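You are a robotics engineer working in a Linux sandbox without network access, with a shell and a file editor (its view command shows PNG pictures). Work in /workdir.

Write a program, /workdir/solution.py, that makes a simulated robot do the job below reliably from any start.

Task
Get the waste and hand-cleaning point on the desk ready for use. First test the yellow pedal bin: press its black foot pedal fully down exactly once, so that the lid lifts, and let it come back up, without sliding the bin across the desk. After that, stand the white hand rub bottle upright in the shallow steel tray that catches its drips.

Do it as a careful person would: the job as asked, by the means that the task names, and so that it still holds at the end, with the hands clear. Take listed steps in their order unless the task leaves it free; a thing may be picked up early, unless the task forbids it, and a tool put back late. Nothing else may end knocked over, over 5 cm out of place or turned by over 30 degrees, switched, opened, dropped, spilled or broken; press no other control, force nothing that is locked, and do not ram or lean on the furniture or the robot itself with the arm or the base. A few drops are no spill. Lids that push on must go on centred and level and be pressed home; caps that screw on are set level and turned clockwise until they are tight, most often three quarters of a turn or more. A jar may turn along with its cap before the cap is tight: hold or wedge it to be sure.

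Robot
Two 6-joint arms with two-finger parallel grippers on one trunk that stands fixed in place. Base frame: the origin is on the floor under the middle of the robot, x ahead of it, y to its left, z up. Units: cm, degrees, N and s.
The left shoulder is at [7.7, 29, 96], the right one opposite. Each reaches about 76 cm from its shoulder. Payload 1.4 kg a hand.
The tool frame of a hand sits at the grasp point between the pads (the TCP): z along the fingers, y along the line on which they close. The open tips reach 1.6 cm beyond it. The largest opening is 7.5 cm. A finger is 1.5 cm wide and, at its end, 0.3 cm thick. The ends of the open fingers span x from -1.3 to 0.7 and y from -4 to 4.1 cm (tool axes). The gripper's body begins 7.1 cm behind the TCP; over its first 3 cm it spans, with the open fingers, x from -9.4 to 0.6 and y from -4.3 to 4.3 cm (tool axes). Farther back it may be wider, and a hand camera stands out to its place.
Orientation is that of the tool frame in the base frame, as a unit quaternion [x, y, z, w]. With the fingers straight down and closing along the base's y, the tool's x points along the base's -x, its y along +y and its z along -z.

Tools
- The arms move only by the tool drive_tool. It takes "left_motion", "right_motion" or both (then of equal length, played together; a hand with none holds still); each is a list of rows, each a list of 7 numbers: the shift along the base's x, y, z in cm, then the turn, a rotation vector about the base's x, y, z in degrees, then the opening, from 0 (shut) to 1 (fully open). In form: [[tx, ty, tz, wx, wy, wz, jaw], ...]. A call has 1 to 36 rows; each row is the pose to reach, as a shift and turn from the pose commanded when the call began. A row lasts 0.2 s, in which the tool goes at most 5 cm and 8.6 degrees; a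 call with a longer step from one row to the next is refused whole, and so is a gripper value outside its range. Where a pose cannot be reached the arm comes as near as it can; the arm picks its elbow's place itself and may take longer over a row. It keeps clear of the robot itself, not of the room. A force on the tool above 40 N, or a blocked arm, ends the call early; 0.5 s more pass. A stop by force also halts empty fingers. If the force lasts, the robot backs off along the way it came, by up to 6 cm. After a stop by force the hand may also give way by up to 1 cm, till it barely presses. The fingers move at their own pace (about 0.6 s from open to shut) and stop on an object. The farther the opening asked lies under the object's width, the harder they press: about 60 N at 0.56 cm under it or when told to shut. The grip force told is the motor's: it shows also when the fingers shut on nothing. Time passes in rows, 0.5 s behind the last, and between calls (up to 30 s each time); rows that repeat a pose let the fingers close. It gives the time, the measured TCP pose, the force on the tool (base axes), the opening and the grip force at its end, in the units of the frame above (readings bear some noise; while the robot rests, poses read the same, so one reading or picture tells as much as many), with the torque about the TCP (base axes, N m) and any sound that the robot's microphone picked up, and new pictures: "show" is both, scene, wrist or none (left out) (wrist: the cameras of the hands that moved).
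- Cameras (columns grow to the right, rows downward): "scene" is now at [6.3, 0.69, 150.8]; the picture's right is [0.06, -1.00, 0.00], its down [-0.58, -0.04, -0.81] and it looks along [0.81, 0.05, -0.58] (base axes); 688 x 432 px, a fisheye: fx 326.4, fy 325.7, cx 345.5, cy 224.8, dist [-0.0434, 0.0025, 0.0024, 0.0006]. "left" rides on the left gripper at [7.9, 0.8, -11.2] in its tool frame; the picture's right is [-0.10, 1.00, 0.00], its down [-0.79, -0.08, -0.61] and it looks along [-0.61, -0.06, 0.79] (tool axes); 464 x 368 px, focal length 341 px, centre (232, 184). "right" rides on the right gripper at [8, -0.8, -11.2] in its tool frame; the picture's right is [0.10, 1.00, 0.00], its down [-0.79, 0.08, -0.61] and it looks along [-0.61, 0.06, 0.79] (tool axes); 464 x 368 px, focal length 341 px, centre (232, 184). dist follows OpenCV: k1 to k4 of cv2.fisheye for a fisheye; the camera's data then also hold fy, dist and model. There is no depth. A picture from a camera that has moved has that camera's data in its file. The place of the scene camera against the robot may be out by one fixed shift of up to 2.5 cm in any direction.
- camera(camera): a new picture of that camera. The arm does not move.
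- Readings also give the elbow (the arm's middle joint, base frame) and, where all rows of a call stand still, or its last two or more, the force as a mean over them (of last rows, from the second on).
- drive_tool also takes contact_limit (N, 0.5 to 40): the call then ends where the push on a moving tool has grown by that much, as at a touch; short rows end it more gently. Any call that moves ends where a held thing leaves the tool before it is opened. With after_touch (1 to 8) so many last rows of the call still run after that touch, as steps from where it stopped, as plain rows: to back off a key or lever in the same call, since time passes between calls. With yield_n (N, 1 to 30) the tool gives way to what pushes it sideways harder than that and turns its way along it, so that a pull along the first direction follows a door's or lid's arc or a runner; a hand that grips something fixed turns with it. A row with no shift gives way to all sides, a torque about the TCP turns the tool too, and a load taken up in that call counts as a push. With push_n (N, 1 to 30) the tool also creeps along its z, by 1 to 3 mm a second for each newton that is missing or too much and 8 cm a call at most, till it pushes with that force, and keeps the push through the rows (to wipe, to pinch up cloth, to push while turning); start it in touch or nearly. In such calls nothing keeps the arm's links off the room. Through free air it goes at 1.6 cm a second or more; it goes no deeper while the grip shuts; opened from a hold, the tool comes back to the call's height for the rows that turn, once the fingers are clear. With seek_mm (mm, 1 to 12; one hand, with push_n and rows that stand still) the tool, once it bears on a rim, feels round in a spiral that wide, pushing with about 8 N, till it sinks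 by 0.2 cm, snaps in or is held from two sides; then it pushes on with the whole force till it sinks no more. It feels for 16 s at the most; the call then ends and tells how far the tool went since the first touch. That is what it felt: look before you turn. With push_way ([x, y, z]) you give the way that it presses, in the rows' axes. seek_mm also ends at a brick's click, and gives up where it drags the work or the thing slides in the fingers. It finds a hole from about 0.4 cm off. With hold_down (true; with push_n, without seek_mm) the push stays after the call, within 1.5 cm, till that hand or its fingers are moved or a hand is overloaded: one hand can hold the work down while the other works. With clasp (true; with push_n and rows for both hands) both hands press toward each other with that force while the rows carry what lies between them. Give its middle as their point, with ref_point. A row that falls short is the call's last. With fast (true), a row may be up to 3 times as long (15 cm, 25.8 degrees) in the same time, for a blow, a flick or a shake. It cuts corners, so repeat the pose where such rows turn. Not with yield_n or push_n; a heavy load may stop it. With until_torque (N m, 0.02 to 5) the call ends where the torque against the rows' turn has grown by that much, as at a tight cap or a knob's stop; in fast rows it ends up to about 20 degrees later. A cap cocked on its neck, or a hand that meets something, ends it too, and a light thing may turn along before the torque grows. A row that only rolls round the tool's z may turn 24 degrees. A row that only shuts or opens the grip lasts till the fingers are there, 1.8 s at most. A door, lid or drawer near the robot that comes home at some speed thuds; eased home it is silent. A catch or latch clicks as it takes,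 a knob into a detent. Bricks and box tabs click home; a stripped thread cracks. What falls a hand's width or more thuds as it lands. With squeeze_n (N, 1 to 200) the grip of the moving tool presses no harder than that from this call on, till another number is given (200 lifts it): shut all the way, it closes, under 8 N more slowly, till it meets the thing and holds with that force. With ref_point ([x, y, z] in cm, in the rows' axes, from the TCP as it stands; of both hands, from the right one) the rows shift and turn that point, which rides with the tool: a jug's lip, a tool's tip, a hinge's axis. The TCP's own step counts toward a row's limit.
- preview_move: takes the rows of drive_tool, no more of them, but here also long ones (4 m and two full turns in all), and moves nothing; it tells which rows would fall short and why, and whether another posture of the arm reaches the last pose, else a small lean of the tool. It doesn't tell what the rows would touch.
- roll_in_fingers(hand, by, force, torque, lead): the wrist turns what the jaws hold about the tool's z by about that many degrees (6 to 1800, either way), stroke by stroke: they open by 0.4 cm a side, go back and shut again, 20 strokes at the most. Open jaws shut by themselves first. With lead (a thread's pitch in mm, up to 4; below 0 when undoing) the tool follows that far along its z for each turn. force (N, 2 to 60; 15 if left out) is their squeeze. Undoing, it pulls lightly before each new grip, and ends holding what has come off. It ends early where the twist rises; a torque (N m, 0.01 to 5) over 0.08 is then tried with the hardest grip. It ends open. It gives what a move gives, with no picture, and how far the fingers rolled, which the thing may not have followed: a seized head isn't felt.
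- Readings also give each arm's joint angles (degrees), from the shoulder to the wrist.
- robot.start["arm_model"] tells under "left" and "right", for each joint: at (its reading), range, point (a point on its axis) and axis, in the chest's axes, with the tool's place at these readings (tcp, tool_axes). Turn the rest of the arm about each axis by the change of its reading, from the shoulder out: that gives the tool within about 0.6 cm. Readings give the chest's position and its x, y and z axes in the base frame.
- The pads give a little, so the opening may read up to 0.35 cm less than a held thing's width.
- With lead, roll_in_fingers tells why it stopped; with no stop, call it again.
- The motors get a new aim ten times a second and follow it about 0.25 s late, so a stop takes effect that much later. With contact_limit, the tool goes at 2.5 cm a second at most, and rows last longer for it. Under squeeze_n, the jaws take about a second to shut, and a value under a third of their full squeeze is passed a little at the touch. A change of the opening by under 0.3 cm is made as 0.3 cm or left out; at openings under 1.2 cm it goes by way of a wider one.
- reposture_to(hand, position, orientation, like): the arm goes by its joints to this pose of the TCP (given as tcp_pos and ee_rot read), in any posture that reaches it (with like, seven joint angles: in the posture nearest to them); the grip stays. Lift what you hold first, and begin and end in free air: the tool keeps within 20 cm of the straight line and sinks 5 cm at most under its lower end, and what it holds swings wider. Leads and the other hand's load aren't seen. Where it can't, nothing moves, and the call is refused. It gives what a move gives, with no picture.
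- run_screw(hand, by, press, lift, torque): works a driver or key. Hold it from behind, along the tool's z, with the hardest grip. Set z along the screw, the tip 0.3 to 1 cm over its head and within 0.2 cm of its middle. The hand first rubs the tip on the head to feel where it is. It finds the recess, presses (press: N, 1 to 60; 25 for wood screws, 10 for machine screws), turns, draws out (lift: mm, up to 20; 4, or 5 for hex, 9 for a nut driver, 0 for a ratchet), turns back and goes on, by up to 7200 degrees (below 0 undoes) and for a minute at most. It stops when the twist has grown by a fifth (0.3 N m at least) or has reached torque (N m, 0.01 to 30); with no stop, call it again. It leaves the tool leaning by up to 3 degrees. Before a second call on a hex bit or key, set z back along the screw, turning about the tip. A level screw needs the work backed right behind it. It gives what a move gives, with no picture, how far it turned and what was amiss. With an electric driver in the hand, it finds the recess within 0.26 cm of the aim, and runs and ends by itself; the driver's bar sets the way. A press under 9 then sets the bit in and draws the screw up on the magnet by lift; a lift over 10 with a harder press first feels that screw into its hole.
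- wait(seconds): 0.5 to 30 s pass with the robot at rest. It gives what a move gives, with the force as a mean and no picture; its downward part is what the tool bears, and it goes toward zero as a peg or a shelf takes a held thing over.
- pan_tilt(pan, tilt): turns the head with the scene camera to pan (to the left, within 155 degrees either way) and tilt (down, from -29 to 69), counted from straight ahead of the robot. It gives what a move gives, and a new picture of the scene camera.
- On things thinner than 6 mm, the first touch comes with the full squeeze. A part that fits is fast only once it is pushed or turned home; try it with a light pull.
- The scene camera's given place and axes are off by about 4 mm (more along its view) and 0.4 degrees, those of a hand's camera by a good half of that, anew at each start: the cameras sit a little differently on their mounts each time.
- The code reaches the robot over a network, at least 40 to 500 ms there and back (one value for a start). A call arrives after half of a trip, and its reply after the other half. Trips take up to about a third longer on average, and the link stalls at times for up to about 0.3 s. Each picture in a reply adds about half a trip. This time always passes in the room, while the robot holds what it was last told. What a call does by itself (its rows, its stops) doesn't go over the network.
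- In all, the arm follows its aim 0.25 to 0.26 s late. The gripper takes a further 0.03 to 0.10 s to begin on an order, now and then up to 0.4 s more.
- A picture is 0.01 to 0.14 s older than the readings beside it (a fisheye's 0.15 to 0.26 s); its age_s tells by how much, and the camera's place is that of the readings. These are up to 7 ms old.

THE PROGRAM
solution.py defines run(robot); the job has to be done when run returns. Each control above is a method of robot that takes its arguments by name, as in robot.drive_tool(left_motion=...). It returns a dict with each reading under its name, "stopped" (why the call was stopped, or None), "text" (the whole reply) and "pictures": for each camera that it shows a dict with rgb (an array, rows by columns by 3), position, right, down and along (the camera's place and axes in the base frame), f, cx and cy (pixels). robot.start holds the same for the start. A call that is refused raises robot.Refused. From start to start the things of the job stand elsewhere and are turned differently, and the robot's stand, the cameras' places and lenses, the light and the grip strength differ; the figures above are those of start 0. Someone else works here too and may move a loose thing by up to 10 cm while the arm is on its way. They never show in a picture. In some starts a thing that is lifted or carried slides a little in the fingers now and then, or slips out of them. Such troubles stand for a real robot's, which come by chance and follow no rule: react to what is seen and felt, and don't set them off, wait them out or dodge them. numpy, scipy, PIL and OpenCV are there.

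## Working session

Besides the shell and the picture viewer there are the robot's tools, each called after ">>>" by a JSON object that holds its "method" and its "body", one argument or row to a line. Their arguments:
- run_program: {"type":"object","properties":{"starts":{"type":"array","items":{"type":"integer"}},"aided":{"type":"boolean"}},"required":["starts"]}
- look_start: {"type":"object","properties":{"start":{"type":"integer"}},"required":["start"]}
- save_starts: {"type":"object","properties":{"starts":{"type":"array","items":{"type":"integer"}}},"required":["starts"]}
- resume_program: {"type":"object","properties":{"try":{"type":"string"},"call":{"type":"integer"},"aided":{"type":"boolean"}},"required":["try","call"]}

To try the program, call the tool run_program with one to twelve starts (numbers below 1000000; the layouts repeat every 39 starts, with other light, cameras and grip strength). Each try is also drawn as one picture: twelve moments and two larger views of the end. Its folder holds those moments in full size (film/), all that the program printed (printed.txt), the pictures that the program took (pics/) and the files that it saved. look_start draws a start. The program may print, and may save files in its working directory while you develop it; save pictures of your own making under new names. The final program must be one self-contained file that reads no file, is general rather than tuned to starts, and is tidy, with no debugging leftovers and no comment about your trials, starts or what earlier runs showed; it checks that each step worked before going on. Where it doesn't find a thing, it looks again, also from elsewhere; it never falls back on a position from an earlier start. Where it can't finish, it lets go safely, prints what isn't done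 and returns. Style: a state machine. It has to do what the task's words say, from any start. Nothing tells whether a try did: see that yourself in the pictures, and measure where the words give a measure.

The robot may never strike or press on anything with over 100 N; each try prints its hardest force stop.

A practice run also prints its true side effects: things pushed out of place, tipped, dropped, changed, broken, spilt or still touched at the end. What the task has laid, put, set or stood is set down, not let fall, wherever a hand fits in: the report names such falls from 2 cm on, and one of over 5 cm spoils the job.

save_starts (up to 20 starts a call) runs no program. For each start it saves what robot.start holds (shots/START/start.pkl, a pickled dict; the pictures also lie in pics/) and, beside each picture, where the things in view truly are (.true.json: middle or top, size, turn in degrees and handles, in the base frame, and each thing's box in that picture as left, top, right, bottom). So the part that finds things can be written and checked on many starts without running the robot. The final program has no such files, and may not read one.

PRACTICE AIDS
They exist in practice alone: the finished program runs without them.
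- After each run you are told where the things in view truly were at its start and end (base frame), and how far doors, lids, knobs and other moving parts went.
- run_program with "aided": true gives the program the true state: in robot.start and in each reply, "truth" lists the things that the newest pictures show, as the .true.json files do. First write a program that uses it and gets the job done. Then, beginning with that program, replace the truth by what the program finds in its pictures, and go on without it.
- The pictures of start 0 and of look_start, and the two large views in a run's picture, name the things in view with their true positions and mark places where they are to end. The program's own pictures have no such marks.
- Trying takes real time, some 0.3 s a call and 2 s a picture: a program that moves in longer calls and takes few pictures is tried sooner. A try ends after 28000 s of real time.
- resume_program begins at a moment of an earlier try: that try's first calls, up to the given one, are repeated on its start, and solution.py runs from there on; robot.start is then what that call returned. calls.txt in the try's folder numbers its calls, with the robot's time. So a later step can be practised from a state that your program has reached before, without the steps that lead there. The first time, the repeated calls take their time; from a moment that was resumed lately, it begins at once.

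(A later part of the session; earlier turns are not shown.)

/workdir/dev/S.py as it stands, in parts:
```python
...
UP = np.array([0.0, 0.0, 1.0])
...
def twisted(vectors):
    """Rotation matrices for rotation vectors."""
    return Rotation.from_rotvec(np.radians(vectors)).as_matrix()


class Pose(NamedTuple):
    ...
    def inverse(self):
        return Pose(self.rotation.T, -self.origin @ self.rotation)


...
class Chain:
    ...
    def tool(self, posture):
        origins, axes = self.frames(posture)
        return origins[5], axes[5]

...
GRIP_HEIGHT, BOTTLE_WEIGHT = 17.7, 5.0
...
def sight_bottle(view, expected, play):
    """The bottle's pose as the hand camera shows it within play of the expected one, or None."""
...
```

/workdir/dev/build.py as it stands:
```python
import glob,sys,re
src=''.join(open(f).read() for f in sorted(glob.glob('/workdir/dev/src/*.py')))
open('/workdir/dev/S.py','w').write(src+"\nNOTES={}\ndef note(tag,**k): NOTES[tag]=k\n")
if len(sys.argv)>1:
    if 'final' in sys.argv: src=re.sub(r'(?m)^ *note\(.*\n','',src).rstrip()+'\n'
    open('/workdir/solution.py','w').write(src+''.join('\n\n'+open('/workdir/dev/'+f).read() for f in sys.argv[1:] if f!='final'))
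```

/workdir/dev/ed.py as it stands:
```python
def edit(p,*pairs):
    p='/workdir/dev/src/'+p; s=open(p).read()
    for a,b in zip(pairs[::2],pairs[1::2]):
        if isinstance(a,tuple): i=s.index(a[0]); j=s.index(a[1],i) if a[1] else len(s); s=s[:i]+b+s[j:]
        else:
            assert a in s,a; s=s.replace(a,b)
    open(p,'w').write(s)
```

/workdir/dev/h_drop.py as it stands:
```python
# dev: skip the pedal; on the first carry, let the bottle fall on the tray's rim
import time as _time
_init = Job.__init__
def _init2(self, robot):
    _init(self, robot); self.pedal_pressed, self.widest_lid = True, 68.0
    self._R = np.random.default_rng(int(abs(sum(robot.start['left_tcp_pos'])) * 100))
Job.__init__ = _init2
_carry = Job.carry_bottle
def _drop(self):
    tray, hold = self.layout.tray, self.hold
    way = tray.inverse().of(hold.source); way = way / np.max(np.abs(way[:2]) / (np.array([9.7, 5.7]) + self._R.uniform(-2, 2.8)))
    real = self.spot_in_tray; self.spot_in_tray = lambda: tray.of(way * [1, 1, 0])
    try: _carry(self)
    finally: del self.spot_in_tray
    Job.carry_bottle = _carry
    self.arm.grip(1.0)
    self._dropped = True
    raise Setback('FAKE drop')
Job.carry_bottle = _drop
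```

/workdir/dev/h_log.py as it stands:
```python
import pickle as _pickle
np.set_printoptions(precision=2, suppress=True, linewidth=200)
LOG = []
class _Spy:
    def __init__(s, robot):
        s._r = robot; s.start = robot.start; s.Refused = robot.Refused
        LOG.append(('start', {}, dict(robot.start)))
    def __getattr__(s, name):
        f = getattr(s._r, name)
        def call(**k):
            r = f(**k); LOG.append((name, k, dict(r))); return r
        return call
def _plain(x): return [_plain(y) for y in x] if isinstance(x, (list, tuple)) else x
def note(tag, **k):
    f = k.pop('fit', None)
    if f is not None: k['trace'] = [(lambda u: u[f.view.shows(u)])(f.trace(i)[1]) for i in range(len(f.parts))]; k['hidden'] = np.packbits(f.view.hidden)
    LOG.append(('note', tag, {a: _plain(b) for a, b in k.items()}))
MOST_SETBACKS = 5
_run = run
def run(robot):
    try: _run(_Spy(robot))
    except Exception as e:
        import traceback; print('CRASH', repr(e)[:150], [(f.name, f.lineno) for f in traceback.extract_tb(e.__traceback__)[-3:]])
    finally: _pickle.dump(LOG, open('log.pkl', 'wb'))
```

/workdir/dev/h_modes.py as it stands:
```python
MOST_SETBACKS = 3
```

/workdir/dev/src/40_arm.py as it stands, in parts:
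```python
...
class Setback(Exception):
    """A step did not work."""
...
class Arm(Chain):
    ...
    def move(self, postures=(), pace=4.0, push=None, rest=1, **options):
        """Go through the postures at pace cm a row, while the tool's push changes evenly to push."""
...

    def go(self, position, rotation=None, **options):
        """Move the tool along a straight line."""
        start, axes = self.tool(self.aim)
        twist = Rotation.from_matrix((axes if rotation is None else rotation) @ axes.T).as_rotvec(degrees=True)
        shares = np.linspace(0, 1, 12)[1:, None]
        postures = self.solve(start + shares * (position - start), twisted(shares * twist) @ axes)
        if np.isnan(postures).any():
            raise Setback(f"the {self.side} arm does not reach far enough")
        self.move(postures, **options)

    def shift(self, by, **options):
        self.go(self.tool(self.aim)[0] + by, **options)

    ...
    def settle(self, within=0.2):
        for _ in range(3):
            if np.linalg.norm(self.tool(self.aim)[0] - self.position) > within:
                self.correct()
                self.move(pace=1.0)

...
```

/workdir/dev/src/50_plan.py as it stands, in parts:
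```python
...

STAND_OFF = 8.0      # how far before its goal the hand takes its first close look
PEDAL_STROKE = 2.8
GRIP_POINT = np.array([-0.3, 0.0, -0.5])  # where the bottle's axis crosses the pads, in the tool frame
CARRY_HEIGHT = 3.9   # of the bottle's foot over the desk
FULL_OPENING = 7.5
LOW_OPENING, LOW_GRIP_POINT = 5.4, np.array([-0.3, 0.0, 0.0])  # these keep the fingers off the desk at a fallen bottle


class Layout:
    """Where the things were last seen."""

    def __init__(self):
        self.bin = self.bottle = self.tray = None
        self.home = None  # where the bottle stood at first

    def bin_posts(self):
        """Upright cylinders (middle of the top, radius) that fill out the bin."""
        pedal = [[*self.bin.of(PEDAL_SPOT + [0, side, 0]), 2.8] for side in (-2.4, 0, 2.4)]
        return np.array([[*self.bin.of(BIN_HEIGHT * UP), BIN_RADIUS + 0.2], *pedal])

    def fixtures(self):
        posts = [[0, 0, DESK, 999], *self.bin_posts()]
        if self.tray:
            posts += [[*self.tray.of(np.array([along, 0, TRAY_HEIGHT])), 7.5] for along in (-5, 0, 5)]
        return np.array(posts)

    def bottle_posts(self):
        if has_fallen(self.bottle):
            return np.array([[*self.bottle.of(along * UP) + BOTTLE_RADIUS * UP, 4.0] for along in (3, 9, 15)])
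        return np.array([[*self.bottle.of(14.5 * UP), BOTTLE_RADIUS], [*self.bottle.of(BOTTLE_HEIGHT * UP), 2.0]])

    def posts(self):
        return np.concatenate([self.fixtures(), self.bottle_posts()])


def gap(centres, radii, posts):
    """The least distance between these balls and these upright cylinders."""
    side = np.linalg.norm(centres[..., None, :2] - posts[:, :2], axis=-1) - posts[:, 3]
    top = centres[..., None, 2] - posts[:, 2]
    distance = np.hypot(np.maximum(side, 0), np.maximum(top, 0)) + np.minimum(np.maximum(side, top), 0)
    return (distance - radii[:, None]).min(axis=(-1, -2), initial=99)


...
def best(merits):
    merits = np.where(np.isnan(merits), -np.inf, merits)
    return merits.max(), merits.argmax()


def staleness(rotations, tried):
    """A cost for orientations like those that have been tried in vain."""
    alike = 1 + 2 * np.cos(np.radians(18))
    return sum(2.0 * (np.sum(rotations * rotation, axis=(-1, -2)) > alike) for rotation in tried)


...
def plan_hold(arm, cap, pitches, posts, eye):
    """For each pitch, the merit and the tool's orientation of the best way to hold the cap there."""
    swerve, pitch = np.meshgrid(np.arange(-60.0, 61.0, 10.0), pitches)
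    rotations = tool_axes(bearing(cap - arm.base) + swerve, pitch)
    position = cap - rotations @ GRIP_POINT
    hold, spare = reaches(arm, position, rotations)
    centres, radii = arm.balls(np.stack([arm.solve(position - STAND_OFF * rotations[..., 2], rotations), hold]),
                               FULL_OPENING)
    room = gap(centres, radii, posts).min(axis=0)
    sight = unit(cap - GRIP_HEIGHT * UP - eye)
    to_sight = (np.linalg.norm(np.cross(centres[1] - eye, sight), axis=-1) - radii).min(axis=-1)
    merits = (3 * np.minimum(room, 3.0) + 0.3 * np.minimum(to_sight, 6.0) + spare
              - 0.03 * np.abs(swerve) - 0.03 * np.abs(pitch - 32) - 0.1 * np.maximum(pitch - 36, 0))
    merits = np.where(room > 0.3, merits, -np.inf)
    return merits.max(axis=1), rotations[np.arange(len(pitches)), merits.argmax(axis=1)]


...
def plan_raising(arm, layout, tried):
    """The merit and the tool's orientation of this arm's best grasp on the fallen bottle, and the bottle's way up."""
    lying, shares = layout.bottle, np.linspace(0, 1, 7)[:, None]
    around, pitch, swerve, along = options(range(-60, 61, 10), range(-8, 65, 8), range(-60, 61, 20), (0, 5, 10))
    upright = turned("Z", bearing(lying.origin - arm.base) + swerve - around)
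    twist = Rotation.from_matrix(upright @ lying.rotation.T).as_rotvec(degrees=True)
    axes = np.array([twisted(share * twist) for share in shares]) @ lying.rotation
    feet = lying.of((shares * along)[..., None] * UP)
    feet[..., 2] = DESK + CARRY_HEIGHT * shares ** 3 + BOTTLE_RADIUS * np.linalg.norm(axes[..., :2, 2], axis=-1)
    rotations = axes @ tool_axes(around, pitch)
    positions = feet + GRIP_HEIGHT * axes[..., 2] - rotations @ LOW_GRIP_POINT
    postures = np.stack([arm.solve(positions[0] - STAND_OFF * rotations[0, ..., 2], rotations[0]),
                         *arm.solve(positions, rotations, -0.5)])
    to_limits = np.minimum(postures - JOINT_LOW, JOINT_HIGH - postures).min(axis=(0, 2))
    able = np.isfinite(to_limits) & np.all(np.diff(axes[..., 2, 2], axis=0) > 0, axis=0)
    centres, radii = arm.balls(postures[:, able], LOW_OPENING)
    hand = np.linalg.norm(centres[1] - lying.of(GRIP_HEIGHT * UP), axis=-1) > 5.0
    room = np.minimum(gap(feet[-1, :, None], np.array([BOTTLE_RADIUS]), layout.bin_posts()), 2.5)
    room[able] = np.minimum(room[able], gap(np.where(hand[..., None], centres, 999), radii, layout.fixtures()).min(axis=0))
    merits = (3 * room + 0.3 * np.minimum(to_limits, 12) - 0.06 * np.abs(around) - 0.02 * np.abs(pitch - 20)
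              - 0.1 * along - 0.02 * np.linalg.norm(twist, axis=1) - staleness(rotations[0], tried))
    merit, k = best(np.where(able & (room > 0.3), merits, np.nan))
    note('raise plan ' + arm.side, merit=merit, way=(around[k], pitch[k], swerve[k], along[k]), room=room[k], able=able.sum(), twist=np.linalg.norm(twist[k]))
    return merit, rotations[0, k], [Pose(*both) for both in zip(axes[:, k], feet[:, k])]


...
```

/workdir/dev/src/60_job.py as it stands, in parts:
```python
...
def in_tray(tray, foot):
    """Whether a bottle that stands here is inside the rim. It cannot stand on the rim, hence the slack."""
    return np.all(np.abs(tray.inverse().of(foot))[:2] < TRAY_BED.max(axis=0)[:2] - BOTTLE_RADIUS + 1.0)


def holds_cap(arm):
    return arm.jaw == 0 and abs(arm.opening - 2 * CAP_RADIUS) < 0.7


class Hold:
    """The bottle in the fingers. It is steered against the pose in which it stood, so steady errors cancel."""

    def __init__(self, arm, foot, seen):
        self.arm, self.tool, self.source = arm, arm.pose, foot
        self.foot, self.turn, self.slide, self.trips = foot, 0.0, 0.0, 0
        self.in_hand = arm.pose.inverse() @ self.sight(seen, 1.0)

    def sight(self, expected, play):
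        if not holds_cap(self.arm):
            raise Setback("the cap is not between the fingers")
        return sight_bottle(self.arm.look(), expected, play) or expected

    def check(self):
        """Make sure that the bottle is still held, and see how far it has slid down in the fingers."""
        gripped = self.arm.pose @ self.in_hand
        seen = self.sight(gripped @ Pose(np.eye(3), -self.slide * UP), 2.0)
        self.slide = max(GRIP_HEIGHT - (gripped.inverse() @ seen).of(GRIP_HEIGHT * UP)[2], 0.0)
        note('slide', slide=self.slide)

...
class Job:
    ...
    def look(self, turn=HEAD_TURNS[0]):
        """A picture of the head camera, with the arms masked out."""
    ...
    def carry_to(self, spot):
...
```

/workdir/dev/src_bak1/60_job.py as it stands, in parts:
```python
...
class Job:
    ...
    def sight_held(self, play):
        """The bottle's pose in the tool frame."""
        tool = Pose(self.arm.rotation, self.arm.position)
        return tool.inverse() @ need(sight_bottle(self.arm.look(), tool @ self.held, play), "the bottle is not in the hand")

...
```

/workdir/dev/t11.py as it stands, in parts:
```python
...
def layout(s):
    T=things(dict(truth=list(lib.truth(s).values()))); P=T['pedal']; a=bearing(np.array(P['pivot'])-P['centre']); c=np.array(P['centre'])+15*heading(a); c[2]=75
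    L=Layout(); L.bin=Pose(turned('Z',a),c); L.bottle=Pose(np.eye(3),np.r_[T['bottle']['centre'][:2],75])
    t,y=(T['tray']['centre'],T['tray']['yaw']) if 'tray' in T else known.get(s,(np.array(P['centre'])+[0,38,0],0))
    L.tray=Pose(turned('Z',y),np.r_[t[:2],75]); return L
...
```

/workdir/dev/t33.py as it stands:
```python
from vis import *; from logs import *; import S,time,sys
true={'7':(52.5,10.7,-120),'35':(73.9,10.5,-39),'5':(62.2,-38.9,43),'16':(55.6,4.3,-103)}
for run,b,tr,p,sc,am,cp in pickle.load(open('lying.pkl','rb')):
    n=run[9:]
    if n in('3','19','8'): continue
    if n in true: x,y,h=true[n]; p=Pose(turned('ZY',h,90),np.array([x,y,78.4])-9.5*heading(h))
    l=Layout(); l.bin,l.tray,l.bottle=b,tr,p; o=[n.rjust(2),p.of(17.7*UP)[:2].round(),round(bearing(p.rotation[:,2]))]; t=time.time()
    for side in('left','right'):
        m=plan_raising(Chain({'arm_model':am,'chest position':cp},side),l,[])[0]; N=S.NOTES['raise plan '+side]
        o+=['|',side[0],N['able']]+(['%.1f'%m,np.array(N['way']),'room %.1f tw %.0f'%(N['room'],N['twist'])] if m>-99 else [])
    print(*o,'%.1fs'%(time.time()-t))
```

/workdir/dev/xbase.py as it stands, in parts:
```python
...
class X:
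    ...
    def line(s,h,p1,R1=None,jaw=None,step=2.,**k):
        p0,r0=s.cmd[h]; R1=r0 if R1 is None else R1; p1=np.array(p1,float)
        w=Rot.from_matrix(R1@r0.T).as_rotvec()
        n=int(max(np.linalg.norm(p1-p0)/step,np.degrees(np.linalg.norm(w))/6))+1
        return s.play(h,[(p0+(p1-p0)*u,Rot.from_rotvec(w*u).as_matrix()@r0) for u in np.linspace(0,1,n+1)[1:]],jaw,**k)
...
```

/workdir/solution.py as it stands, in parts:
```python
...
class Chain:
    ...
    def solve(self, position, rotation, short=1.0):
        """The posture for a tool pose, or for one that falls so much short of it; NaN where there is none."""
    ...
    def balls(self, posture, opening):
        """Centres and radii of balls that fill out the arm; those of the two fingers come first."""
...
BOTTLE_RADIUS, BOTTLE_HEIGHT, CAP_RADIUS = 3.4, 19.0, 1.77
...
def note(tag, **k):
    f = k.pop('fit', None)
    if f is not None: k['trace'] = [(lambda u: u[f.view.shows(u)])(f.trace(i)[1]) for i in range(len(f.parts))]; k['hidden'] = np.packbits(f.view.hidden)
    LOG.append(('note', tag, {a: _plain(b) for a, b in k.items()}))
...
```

```bash
cd /workdir/dev; python3 t34.py '037*'; python3 tl.py 037_start2 PUT_BOTTLE_BACK CLEAR_VIEW | head -14 | cut -c1-100;  python3 tl.py 037_start5 RAISE_FALLEN_BOTTLE SURVEY | head -32 | cut -c1-100
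```

```text
2:
5: R r[40, 32, -40, 0] 0.5/0.5|3.2 R R
7: R l[10, 24, -60, 0] 0.5/0.9|1.3 0.5/0.9|0.1 0.5/0.9|0.5 0.5/1.0|2,2.4 0.5/1.0|2,2.4 0.6/1.0|2,2.4 0.6/1.0|2,2.7 td1.0
8: R l[0, 24, -60, 0] 0.6/1.0|0.8 0.5/0.9|0.4 0.5/0.9|0.1 0.4/1.0|4,3.0 0.5/1.0|5,2.9 0.5/1.0|5,2.9 0.6/0.9|2,2.5 td1.1
11: R l[50, -8, -40, 0] r[30, 32, -20, 0] 0.5/1.0|1.6 0.5/0.9|0.2 0.5/0.9|0.0 0.4/0.9|2,3.3 0.4/0.9|3,2.5 0.5/0.9|3,2.5 0.5/0.9|3,2.8
17: R l[30, 8, -40, 0] 0.5/0.9|0.8 0.5/0.9|0.7 0.5/0.8|0.3 0.6/1.0|2,4.2 0.6/1.0|3,4.8 0.7/1.0|3,4.8 0.7/1.0|4,5.0 td-1.2
26: R l[0, 16, -60, 0] 0.4/0.9|1.2 0.4/0.9|0.5 0.4/0.8|0.2 0.5/0.9|3,3.9 0.5/1.0|2,3.9 0.6/1.0|2,3.9 0.6/1.0|4,4.6 td-0.6
29: R l[-20, 0, 40, 0] 0.4/0.7|1.4 0.5/0.7|0.1 0.5/0.6|0.8 0.5/0.8|1.0 0.5/0.7|0.6 0.5/0.8|6,5.1 0.5/0.9|3,4.6 0.5/0.9|3,4.6 0.6/0.9|1,4.1 td-0.4
== 037_start2
PUT_BOTTLE_BACK
LET_GO
WITHDRAW
  45.6 [55.2  8.6 99.9] p33.9 [ 8 -3  1] 7.5 
  50.0 [ 19.2  51.7 101.2] p77.8 [-1 -2 -2] 7.5 
SURVEY
    scene -0.0 [49.7, -52.6, 3.4] 90
      bin [0.9 1.  1. ]
    scene -0.0 [49.7, -52.6, 3.4] 90
    scene -0.0 [49.7, -52.6, 3.4] 90
    scene -0.0 [49.7, -52.6, 3.4] 90
      scan 0.17
    scene -0.0 [49.7, -52.6, 3.4] 90
== 037_start5
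RAISE_FALLEN_BOTTLE
      raise plan left -inf [-60.  -8. -60.   0.] 2.5 0 123.09
      raise plan right 0.99 [ 40.  32. -40.   0.] 1.75 273 104.43
  70.5 [ 44.5 -41.3  83.4] p41.1 [-4  0  2] 7.48 
    scene [64.9, -41.3, 78.8] 90
      stayed 430 0.91 0.91 [0 0 0] 0.73
      stayed 196 0.82 0.82 [0 0 0] 0.6
  72.9 [ 44.6 -41.4  83.5] p41.0 [-4  1  2] 5.38 
    right [64.9, -41.3, 78.8] 90
      cap 0.48 [0.5] [ 3.   0.8  0.9 -0.   3.6]
WITHDRAW
  75.7 [ 44.5 -41.4  83.3] p41.1 [-2  0  1] 7.48 
  77.5 [ 38.5 -40.9  88.5] p41.4 [ 3 -1 -1] 7.48 
  83.4 [ -3.3 -54.2 101.1] p77.9 [0 1 0] 7.48 
RAISE_FALLEN_BOTTLE
      raise plan left -inf [-60.  -8. -60.   0.] 2.5 0 123.24
      raise plan right -inf [-60.  -8. -60.   0.] 2.5 17 103.24
WITHDRAW
RAISE_FALLEN_BOTTLE
      raise plan left -inf [-60.  -8. -60.   0.] 2.5 0 123.2
      raise plan right -inf [-60.  -8. -60.   0.] 2.5 17 103.22
```

```bash
cd /workdir/dev; cat > /tmp/e.py <<'E'
import sys; sys.path.insert(0,'/workdir/dev')
from ed import edit
edit('50_plan.py',
('STAND_OFF = 8.0','class Layout'),
'''STAND_OFF = 8.0      # how far before its goal the hand takes its first close look
PEDAL_STROKE = 2.8
CARRY_HEIGHT = 3.9   # of the bottle's foot over the desk
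# The fingers' opening, and where the bottle's axis is to cross the pads, in the tool frame.
FULL_OPENING, GRIP_POINT = 7.5, np.array([-0.3, 0.0, -0.5])
# The same for a fallen bottle, where the fingertips have to keep off the desk.
LOW_OPENING, LOW_GRIP_POINT = 5.4, np.array([-0.3, 0.0, 0.0])


''',
'''    centres, radii = arm.balls(np.stack([arm.solve(position - STAND_OFF * rotations[..., 2], rotations), hold]),
                               FULL_OPENING)
''','''    before = arm.solve(position - STAND_OFF * rotations[..., 2], rotations)
    centres, radii = arm.balls(np.stack([before, hold]), FULL_OPENING)
''',
('    room = np.minimum(gap(feet[-1', '    merits = (3 * room + 0.3'),
'''    room = np.full(len(able), np.nan)
    room[able] = gap(np.where(hand[..., None], centres, 999), radii, layout.fixtures()).min(axis=0)
    room = np.minimum(room, gap(feet[-1, :, None], np.array([BOTTLE_RADIUS]), layout.bin_posts()))
''',
('    merits = (3 * room + 0.3', "    note('raise plan"),
'''    merits = (3 * np.minimum(room, 2.5) + 0.3 * np.minimum(to_limits, 12) - 0.06 * np.abs(around) - 0.1 * along
              - 0.02 * np.abs(pitch - 20) - 0.02 * np.linalg.norm(twist, axis=1) - staleness(rotations[0], tried))
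    merit, k = best(np.where(room > 0.3, merits, np.nan))
''')
edit('60_job.py','"""Whether a bottle that stands here is inside the rim. It cannot stand on the rim, hence the slack."""',
'"""Whether a bottle that stands here is inside the rim. It cannot stand half on the rim, hence the slack."""')
E
python3 /tmp/e.py; python3 build.py; python3 t33.py | cut -c1-90; python3 build.py final; cd ..; grep -c "note(" solution.py; awk 'length>120' solution.py; python3 -W error -c "import solution"; sed -n '/^class Job/,/def aim_at_pedal/p' solution.py | sed -n '/def send_out/,$p'; sed -n '/def reach_for_bottle/,$p' solution.py; wc -l solution.py
```

```text
 0 [75. -0.] -77 | l 0 | r 0 0.0s
 2 [ 46. -11.] -141 | l 543 7.9 [ 20.  16. -60.   0.] room 3.8 tw 94 | r 0 0.2s
 5 [ 68. -33.] 43 | l 0 | r 67 0.3 [-40.  -8.  40.  10.] room 0.9 tw 92 0.1s
 7 [48.  4.] -120 | l 902 8.5 [ 10.  24. -60.   0.] room 4.3 tw 96 | r 0 0.2s
13 [ 51. -15.] -132 | l 279 7.0 [ 30.   0. -40.   0.] room 3.3 tw 95 | r 0 0.1s
16 [54. -4.] -103 | l 347 7.2 [ 30.   8. -40.   0.] room 3.2 tw 91 | r 40 -4.5 [ 60.  24. 
24 [ 65. -19.] -90 | l 0 | r 438 5.9 [ 40.  -8. -40.   0.] room 2.4 tw 95 0.1s
26 [45.  2.] -130 | l 1021 8.7 [  0.  16. -60.   0.] room 5.2 tw 102 | r 0 0.2s
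29 [64. 27.] 63 | l 363 7.1 [-20.   0.  40.   0.] room 2.3 tw 92 | r 0 0.1s
35 [80.  5.] -39 | l 0 | r 0 0.0s
0
    def send_out(self, plans, target, tool_point):
        """Bring the arm with the best plan out, until this point of its tool stands off the target."""
        (merit, rotation, *_), arm = max(zip(plans, self.arms), key=lambda pair: pair[0][0])
        if merit == -np.inf:
            raise Setback("neither hand has a free way there")
        self.arm = arm
        self.tried.append(rotation)
        goal = arm.solve(target - rotation @ (tool_point + [0, 0, STAND_OFF]), rotation)
        arm.move(route(arm, goal, self.layout.posts()))
        self.watch()
        return arm, rotation

    def take_cap(self, plans, opening, tool_point):
        """Shut a hand's fingers on the cap, guided by its camera. Gives the bottle's pose as that camera saw it."""
        surveyed = seen = self.layout.bottle
        cap = seen.of(GRIP_HEIGHT * UP)
        arm, rotation = self.send_out(plans, cap, tool_point)
        arm.grip(opening / FULL_OPENING)
        for before, play in ((4.5, 4.0), (0.0, 2.0), *[(0.0, 1.0)] * 3):
            seen = need(sight_bottle(arm.look(), seen, play), "the hand does not see the bottle")
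            last, cap, axes = cap, seen.of(GRIP_HEIGHT * UP), seen.rotation @ surveyed.rotation.T @ rotation
            arm.go(cap - axes @ (tool_point + [0, 0, before]), axes, pace=1.5)
            arm.settle()
            if play == 1.0 and np.linalg.norm(cap - last) < 0.6:
                break
        self.watch()
        arm.grip(0.0)
        if not holds_cap(arm):
            raise Setback("the fingers have missed the cap")
        return seen

    def carry_to(self, spot):
        fingers = self.hold.tool.rotation[:, 2]
        (merit,), (axes,) = plan_hold(self.arm, spot + GRIP_HEIGHT * UP, [-np.degrees(np.arcsin(fingers[2]))],
                                      self.layout.fixtures(), self.overview.eye)
        if merit == -np.inf or self.hold.trips >= MOST_TRIPS:
            raise Setback("the bottle does not get there with this grasp")
        self.hold.carry(spot, bearing(axes[:, 2]) - bearing(fingers), self.layout)
        self.hold.check()

    # ---- states

    def clear_view(self):
        """Turn to the bin and park the arms out of sight, each time at another place."""
        for pan in (0, 60, -60):
            view = self.look((pan, 35))
            patch = yellow_patch(view)
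            if patch is not None:
                self.ahead = bearing(view.rays(patch.mean(axis=0)))
                break
        self.parking = next(self.parkings)
        for arm in self.arms:
            arm.move([arm.parked(arm.aim[0]), arm.parked(self.ahead + self.parking[arm.side])])
        return State.SURVEY

    def survey(self):
        """Find the things, see what has been done and choose what is next."""
        layout = self.layout
        found = need(self.seek(find_bin), "the bin is not to be seen")
        rise = (DESK - found.origin[2]) * UP
        self.camera_shift = self.camera_shift + rise
        layout.bin = found._replace(origin=found.origin + rise)
        if self.pedal_pressed:
            self.lid_shut = need(self.seek(lid_angle, layout.bin), "the lid is not to be seen") < LID_SHUT
            if not self.lid_shut:
                raise Setback("the lid has not come down")
        self.overview = self.look()
        spots = desk_spots(layout.bin.of(PEDAL_SPOT), 60)
        found = self.seek(find_bottle, layout, spots) or self.seek(find_fallen_bottle, layout)
        layout.bottle = need(found, "the bottle is not to be seen")
        if has_fallen(found):
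            return State.RAISE_FALLEN_BOTTLE
        layout.home = layout.home or found
        layout.tray = self.seek(find_tray, layout, spots)
        if not self.pedal_pressed:
            return State.AIM_AT_PEDAL
        need(layout.tray, "the tray is not to be seen")
        self.bottle_placed = in_tray(layout.tray, layout.bottle.origin)
        return State.END if self.bottle_placed else State.REACH_FOR_BOTTLE

    def aim_at_pedal(self):
    def reach_for_bottle(self):
        plans = [plan_grasp(arm, self.layout, self.tried, self.overview.eye) for arm in self.arms]
        seen = self.take_cap(plans, FULL_OPENING, GRIP_POINT)
        self.hold, self.tried = Hold(self.arm, self.layout.bottle.origin, seen), []
        return State.LIFT_BOTTLE

    def lift_bottle(self):
        self.hold.lift()
        self.hold.check()
        return State.CARRY_BOTTLE

    def carry_bottle(self):
        self.carry_to(self.spot_in_tray())
        return State.SET_BOTTLE_DOWN if self.is_over_tray() else State.CARRY_BOTTLE

    def set_bottle_down(self):
        too_high = self.hold.lower(DESK + TRAY_FLOOR)
        if not self.is_over_tray():
            return State.LIFT_BOTTLE
        # The more often the foot seems to rest on the rim, the likelier it is that the height is read wrong.
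        if too_high > 1.0 + 0.15 * self.rim_touches:
            self.rim_touches += 1
            return State.LIFT_BOTTLE
        return State.LET_GO

    def put_bottle_back(self):
        hold = self.hold
        hold.resume()
        if holds_cap(self.arm):
            hold.lift()
            hold.carry(hold.source, 0.0, self.layout)
            hold.lower(DESK)
        return State.LET_GO

    def raise_fallen_bottle(self):
        """Take the bottle by its cap and swing it upright about its foot."""
        plans = [plan_raising(arm, self.layout, self.tried) for arm in self.arms]
        seen = self.take_cap(plans, LOW_OPENING, LOW_GRIP_POINT)
        arm, (lying, *way) = self.arm, plans[self.arms.index(self.arm)][2]
        as_read = Pose(np.eye(3), seen.of(GRIP_HEIGHT * UP) - lying.of(GRIP_HEIGHT * UP))
        # The second pass makes up for what the bottle has turned in the fingers.
        for poses in (way, way[-1:]):
            grasp = seen.inverse() @ arm.pose
            for pose in poses:
                rotation, position = as_read @ pose @ grasp
                arm.go(position, rotation, push=BOTTLE_WEIGHT * max(pose.rotation[2, 2], 0.5) * UP, pace=1.5)
            arm.settle(0.4)
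            seen = need(sight_bottle(arm.look(), arm.pose @ grasp.inverse(), 3.0), "the hand does not see the bottle")
        self.hold, self.tried = Hold(arm, way[-1].origin, seen), []
        return State.STAND_BOTTLE_AT_HOME

    def stand_bottle_at_home(self):
        """This grasp is not exact enough for the tray, so the bottle first goes back to where it stood."""
        self.carry_to(self.layout.home.origin)
        self.hold.lower(DESK)
        return State.LET_GO

    def let_go(self):
        arm, hold = self.arm, self.hold
        hold.resume()
        self.layout.bottle, self.hold = standing(hold.foot), None
        if holds_cap(arm):
            arm.relax()
            arm.grip(1.0)
        return State.WITHDRAW

    def withdraw(self):
        arm = self.arm
        if arm:
            if arm.opening > 1.0:
                arm.grip(1.0)
            arm.shift(-STAND_OFF * arm.rotation[:, 2], push=NO_PUSH, pace=2.0)
            way_back = route(arm, arm.aim, self.layout.posts())[::-1]
            arm.move([*way_back, arm.parked(self.ahead + self.parking[arm.side])])
            self.arm = None
        return State.SURVEY


def run(robot):
    Job(robot).run()
1394 solution.py
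```

```bash
cd /workdir/dev; cat > /tmp/e.py <<'E'
import sys; sys.path.insert(0,'/workdir/dev')
from ed import edit
edit('40_arm.py',
('    def go(self', '    def shift(self'),
'''    def follow(self, positions, rotations, **options):
        """Move the tool through these poses, or not at all where one of them is out of reach."""
        postures = self.solve(positions, rotations)
        if np.isnan(postures).any():
            raise Setback(f"the {self.side} arm does not reach far enough")
        self.move(postures, **options)

    def go(self, position, rotation=None, **options):
        """Move the tool along a straight line."""
        start, axes = self.tool(self.aim)
        twist = Rotation.from_matrix((axes if rotation is None else rotation) @ axes.T).as_rotvec(degrees=True)
        shares = np.linspace(0, 1, 12)[1:, None]
        self.follow(start + shares * (position - start), twisted(shares * twist) @ axes, **options)

''')
edit('60_job.py',
'''class Hold:''','''def sight_held(arm, expected, play):
    """The pose of the bottle in the fingers; the expected one where the hand's camera cannot make it out."""
    if not holds_cap(arm):
        raise Setback("the cap is not between the fingers")
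    return sight_bottle(arm.look(), expected, play) or expected


class Hold:''',
('    def sight(self, expected', '    def check(self)'), '',
'self.sight(seen, 1.0)', 'sight_held(arm, seen, 1.0)',
'self.sight(gripped', 'sight_held(self.arm, gripped',
('            for pose in poses:', '        self.hold, self.tried = Hold(arm, way[-1]'),
'''            rotations, positions = map(np.array, zip(*[as_read @ pose @ grasp for pose in poses]))
            arm.follow(positions, rotations, push=BOTTLE_WEIGHT * UP, pace=1.2)
            arm.settle(0.4)
            seen = sight_held(arm, arm.pose @ grasp.inverse(), 3.0)
''',
'''        # The second pass makes up''','''        arm.move(push=BOTTLE_WEIGHT / 2 * UP, pace=0.7)
        # The second pass makes up''',
'''    def carry_to(self, spot):
''','''    def carry_to(self, spot):
        """Carry the bottle over a spot, turned as suits the arm there."""
''')
E
python3 /tmp/e.py; python3 build.py h_log.py h_modes.py h_drop.py
```

```text
(no output)
```

>>> {"method": "run_program", "body": {
  "starts": [24,6,12,18,25,33],
  "aided": true
}}

```text
start 24: the program ran to its end; ended at 191 s after 115 calls; force stops 0; side effects: none; picture: runs/038_start24/film.png
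truly, at the start (base frame, cm): soiled waste bin pedal middle [64.4, -26.4, 78.9], turned to -0.0 degrees (shut 0.0, open 6.0); hand rub bottle middle [61.5, -12.8, 84.5], turned 35.0 degrees; instrument tray top [67.5, 11.2, 75.3], turned 177.0 degrees
truly, at the end (base frame, cm): soiled waste bin pedal middle [64.4, -26.4, 78.9], turned to -0.0 degrees (shut 0.0, open 6.0); hand rub bottle middle [67.8, 11.5, 84.9], turned 161.0 degrees; instrument tray top [67.5, 11.2, 75.3], turned 177.0 degrees
truly, parts that move: soiled waste bin pedal turns from 0 (shut) to 6 (open) degrees: -0 at the start, -0 to -0 on the way, -0 at the end; soiled waste bin lid turns from 0 (shut) to 94 (open) degrees: -0 at the start, -0 to -0 on the way, -0 at the end
CARRY_BOTTLE: FAKE drop

start 6: the program ran to its end; ended at 89 s after 55 calls; force stops 0; side effects: counter rub tipped; counter rub was dropped, not set down; hand rub bottle was let fall 8 cm into its place; picture: runs/038_start6/film.png
truly, at the start (base frame, cm): soiled waste bin pedal middle [55.8, -11.8, 78.9], turned to -0.0 degrees (shut 0.0, open 6.0); hand rub bottle middle [50.4, 2.4, 84.5], turned -17.0 degrees; instrument tray top [59.1, 33.7, 75.3], turned -58.0 degrees; instrument tray middle [59.1, 33.7, 75.9], turned -58.0 degrees
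truly, at the end (base frame, cm): soiled waste bin pedal middle [55.8, -11.8, 78.9], turned to -0.0 degrees (shut 0.0, open 6.0); hand rub bottle middle [70.4, 37.8, 79.0], turned -64.0 degrees; instrument tray top [59.1, 33.7, 75.3], turned -58.0 degrees
truly, parts that move: soiled waste bin pedal turns from 0 (shut) to 6 (open) degrees: -0 at the start, -0 to -0 on the way, -0 at the end; soiled waste bin lid turns from 0 (shut) to 94 (open) degrees: -0 at the start, -0 to -0 on the way, -0 at the end; cove light switch turns from -9 (shut) to 9 (open) degrees: 9 at the start, 9 to 9 on the way, 9 at the end
CARRY_BOTTLE: FAKE drop
RAISE_FALLEN_BOTTLE: neither hand has a free way there
RAISE_FALLEN_BOTTLE: neither hand has a free way there
RAISE_FALLEN_BOTTLE: neither hand has a free way there
Not done: the bottle was not seen standing in the tray.

start 12: the program ran to its end; ended at 122 s after 67 calls; force stops 0; side effects: counter rub tipped; counter rub was dropped, not set down; picture: runs/038_start12/film.png
truly, at the start (base frame, cm): soiled waste bin pedal middle [60.4, -19.7, 78.9], turned to -0.0 degrees (shut 0.0, open 6.0); hand rub bottle middle [65.0, 6.2, 84.5], turned 108.0 degrees; instrument tray top [70.5, 22.9, 75.3], turned -96.0 degrees
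truly, at the end (base frame, cm): soiled waste bin pedal middle [60.4, -19.7, 78.9], turned to -0.0 degrees (shut 0.0, open 6.0); hand rub bottle middle [73.7, 26.3, 78.8], turned 171.0 degrees; instrument tray top [70.5, 23.5, 75.3], turned -96.0 degrees
truly, parts that move: soiled waste bin pedal turns from 0 (shut) to 6 (open) degrees: -0 at the start, -0 to -0 on the way, -0 at the end; soiled waste bin lid turns from 0 (shut) to 94 (open) degrees: -0 at the start, -0 to -0 on the way, -0 at the end
CARRY_BOTTLE: FAKE drop
RAISE_FALLEN_BOTTLE: neither hand has a free way there
RAISE_FALLEN_BOTTLE: the hand does not see the bottle
RAISE_FALLEN_BOTTLE: neither hand has a free way there
Not done: the bottle was not seen standing in the tray.

start 18: the program ran to its end; ended at 89 s after 54 calls; force stops 0; side effects: counter rub tipped; counter rub was dropped, not set down; picture: runs/038_start18/film.png
truly, at the start (base frame, cm): soiled waste bin pedal middle [63.3, -9.1, 78.9], turned to -0.0 degrees (shut 0.0, open 6.0); hand rub bottle middle [57.2, 6.0, 84.5], turned -58.0 degrees; instrument tray top [60.2, 31.2, 75.3], turned 148.0 degrees; instrument tray middle [60.2, 31.2, 75.9], turned 148.0 degrees
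truly, at the end (base frame, cm): soiled waste bin pedal middle [63.3, -9.1, 78.9], turned to -0.0 degrees (shut 0.0, open 6.0); hand rub bottle middle [78.9, 34.3, 78.4], turned 168.0 degrees; instrument tray top [60.2, 31.2, 75.3], turned 148.0 degrees
truly, parts that move: soiled waste bin pedal turns from 0 (shut) to 6 (open) degrees: -0 at the start, -0 to -0 on the way, -0 at the end; soiled waste bin lid turns from 0 (shut) to 94 (open) degrees: -0 at the start, -0 to -0 on the way, -0 at the end
CARRY_BOTTLE: FAKE drop
RAISE_FALLEN_BOTTLE: neither hand has a free way there
RAISE_FALLEN_BOTTLE: neither hand has a free way there
RAISE_FALLEN_BOTTLE: neither hand has a free way there
Not done: the bottle was not seen standing in the tray.

start 25: the program ran to its end; ended at 206 s after 109 calls; force stops 0; side effects: none; picture: runs/038_start25/film.png
truly, at the start (base frame, cm): soiled waste bin pedal middle [63.5, 40.0, 78.9], turned to -0.0 degrees (shut 0.0, open 6.0); hand rub bottle middle [48.9, 42.3, 84.5], turned 0.0 degrees; instrument tray top [32.3, 56.9, 75.3], turned 127.0 degrees; instrument tray middle [32.3, 56.9, 75.9], turned 127.0 degrees
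truly, at the end (base frame, cm): soiled waste bin pedal middle [63.5, 40.0, 78.9], turned to -0.0 degrees (shut 0.0, open 6.0); hand rub bottle middle [32.5, 56.7, 84.9], turned 31.0 degrees; instrument tray middle [32.3, 56.9, 75.9], turned 127.0 degrees
truly, parts that move: soiled waste bin pedal turns from 0 (shut) to 6 (open) degrees: -0 at the start, -0 to -0 on the way, -0 at the end; soiled waste bin lid turns from 0 (shut) to 94 (open) degrees: -0 at the start, -0 to -0 on the way, -0 at the end; desk phone zero key slides from 0 (shut) to 2 (open) mm: -0 at the start, -0 to -0 on the way, -0 at the end; desk phone nine key slides from 0 (shut) to 2 (open) mm: -0 at the start, -0 to -0 on the way, -0 at the end
CARRY_BOTTLE: FAKE drop

start 33: the program ran to its end; ended at 142 s after 59 calls; force stops 0; side effects: desk pen on the floor; counter rub on the floor; desk pen was pushed out of place; counter rub was dropped, not set down; picture: runs/038_start33/film.png
truly, at the start (base frame, cm): soiled waste bin pedal middle [33.9, -64.0, 78.9], turned to -0.0 degrees (shut 0.0, open 6.0); hand rub bottle middle [33.9, -54.0, 84.5], turned 59.0 degrees; instrument tray top [59.7, -34.6, 75.3], turned 78.0 degrees; instrument tray middle [59.7, -34.6, 75.9], turned 78.0 degrees
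truly, at the end (base frame, cm): soiled waste bin pedal middle [33.9, -64.0, 78.9], turned to -0.0 degrees (shut 0.0, open 6.0); instrument tray top [59.7, -34.6, 75.3], turned 78.0 degrees; instrument tray middle [59.7, -34.6, 75.9], turned 78.0 degrees; handset middle [86.7, -38.2, 80.8], turned -117.0 degrees; desk phone middle [84.9, -42.7, 78.5], turned -118.0 degrees; soiled waste bin middle [44.0, -75.1, 92.2], turned -138.0 degrees; sweet jar middle [96.2, -18.8, 93.6], turned -138.0 degrees
truly, parts that move: soiled waste bin pedal turns from 0 (shut) to 6 (open) degrees: -0 at the start, -0 to -0 on the way, -0 at the end; soiled waste bin lid turns from 0 (shut) to 94 (open) degrees: -0 at the start, -0 to -0 on the way, -0 at the end; desk phone nine key slides from 0 (shut) to 2 (open) mm: -0 at the start, -0 to -0 on the way, -0 at the end
CARRY_BOTTLE: FAKE drop
RAISE_FALLEN_BOTTLE: the hand does not see the bottle
RAISE_FALLEN_BOTTLE: the hand does not see the bottle
WITHDRAW: the right arm does not reach far enough
WITHDRAW: the right arm does not reach far enough
WITHDRAW: the right arm does not reach far enough
WITHDRAW: the right arm does not reach far enough
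WITHDRAW: the right arm does not reach far enough
Not done: the bottle was not seen standing in the tray.
```

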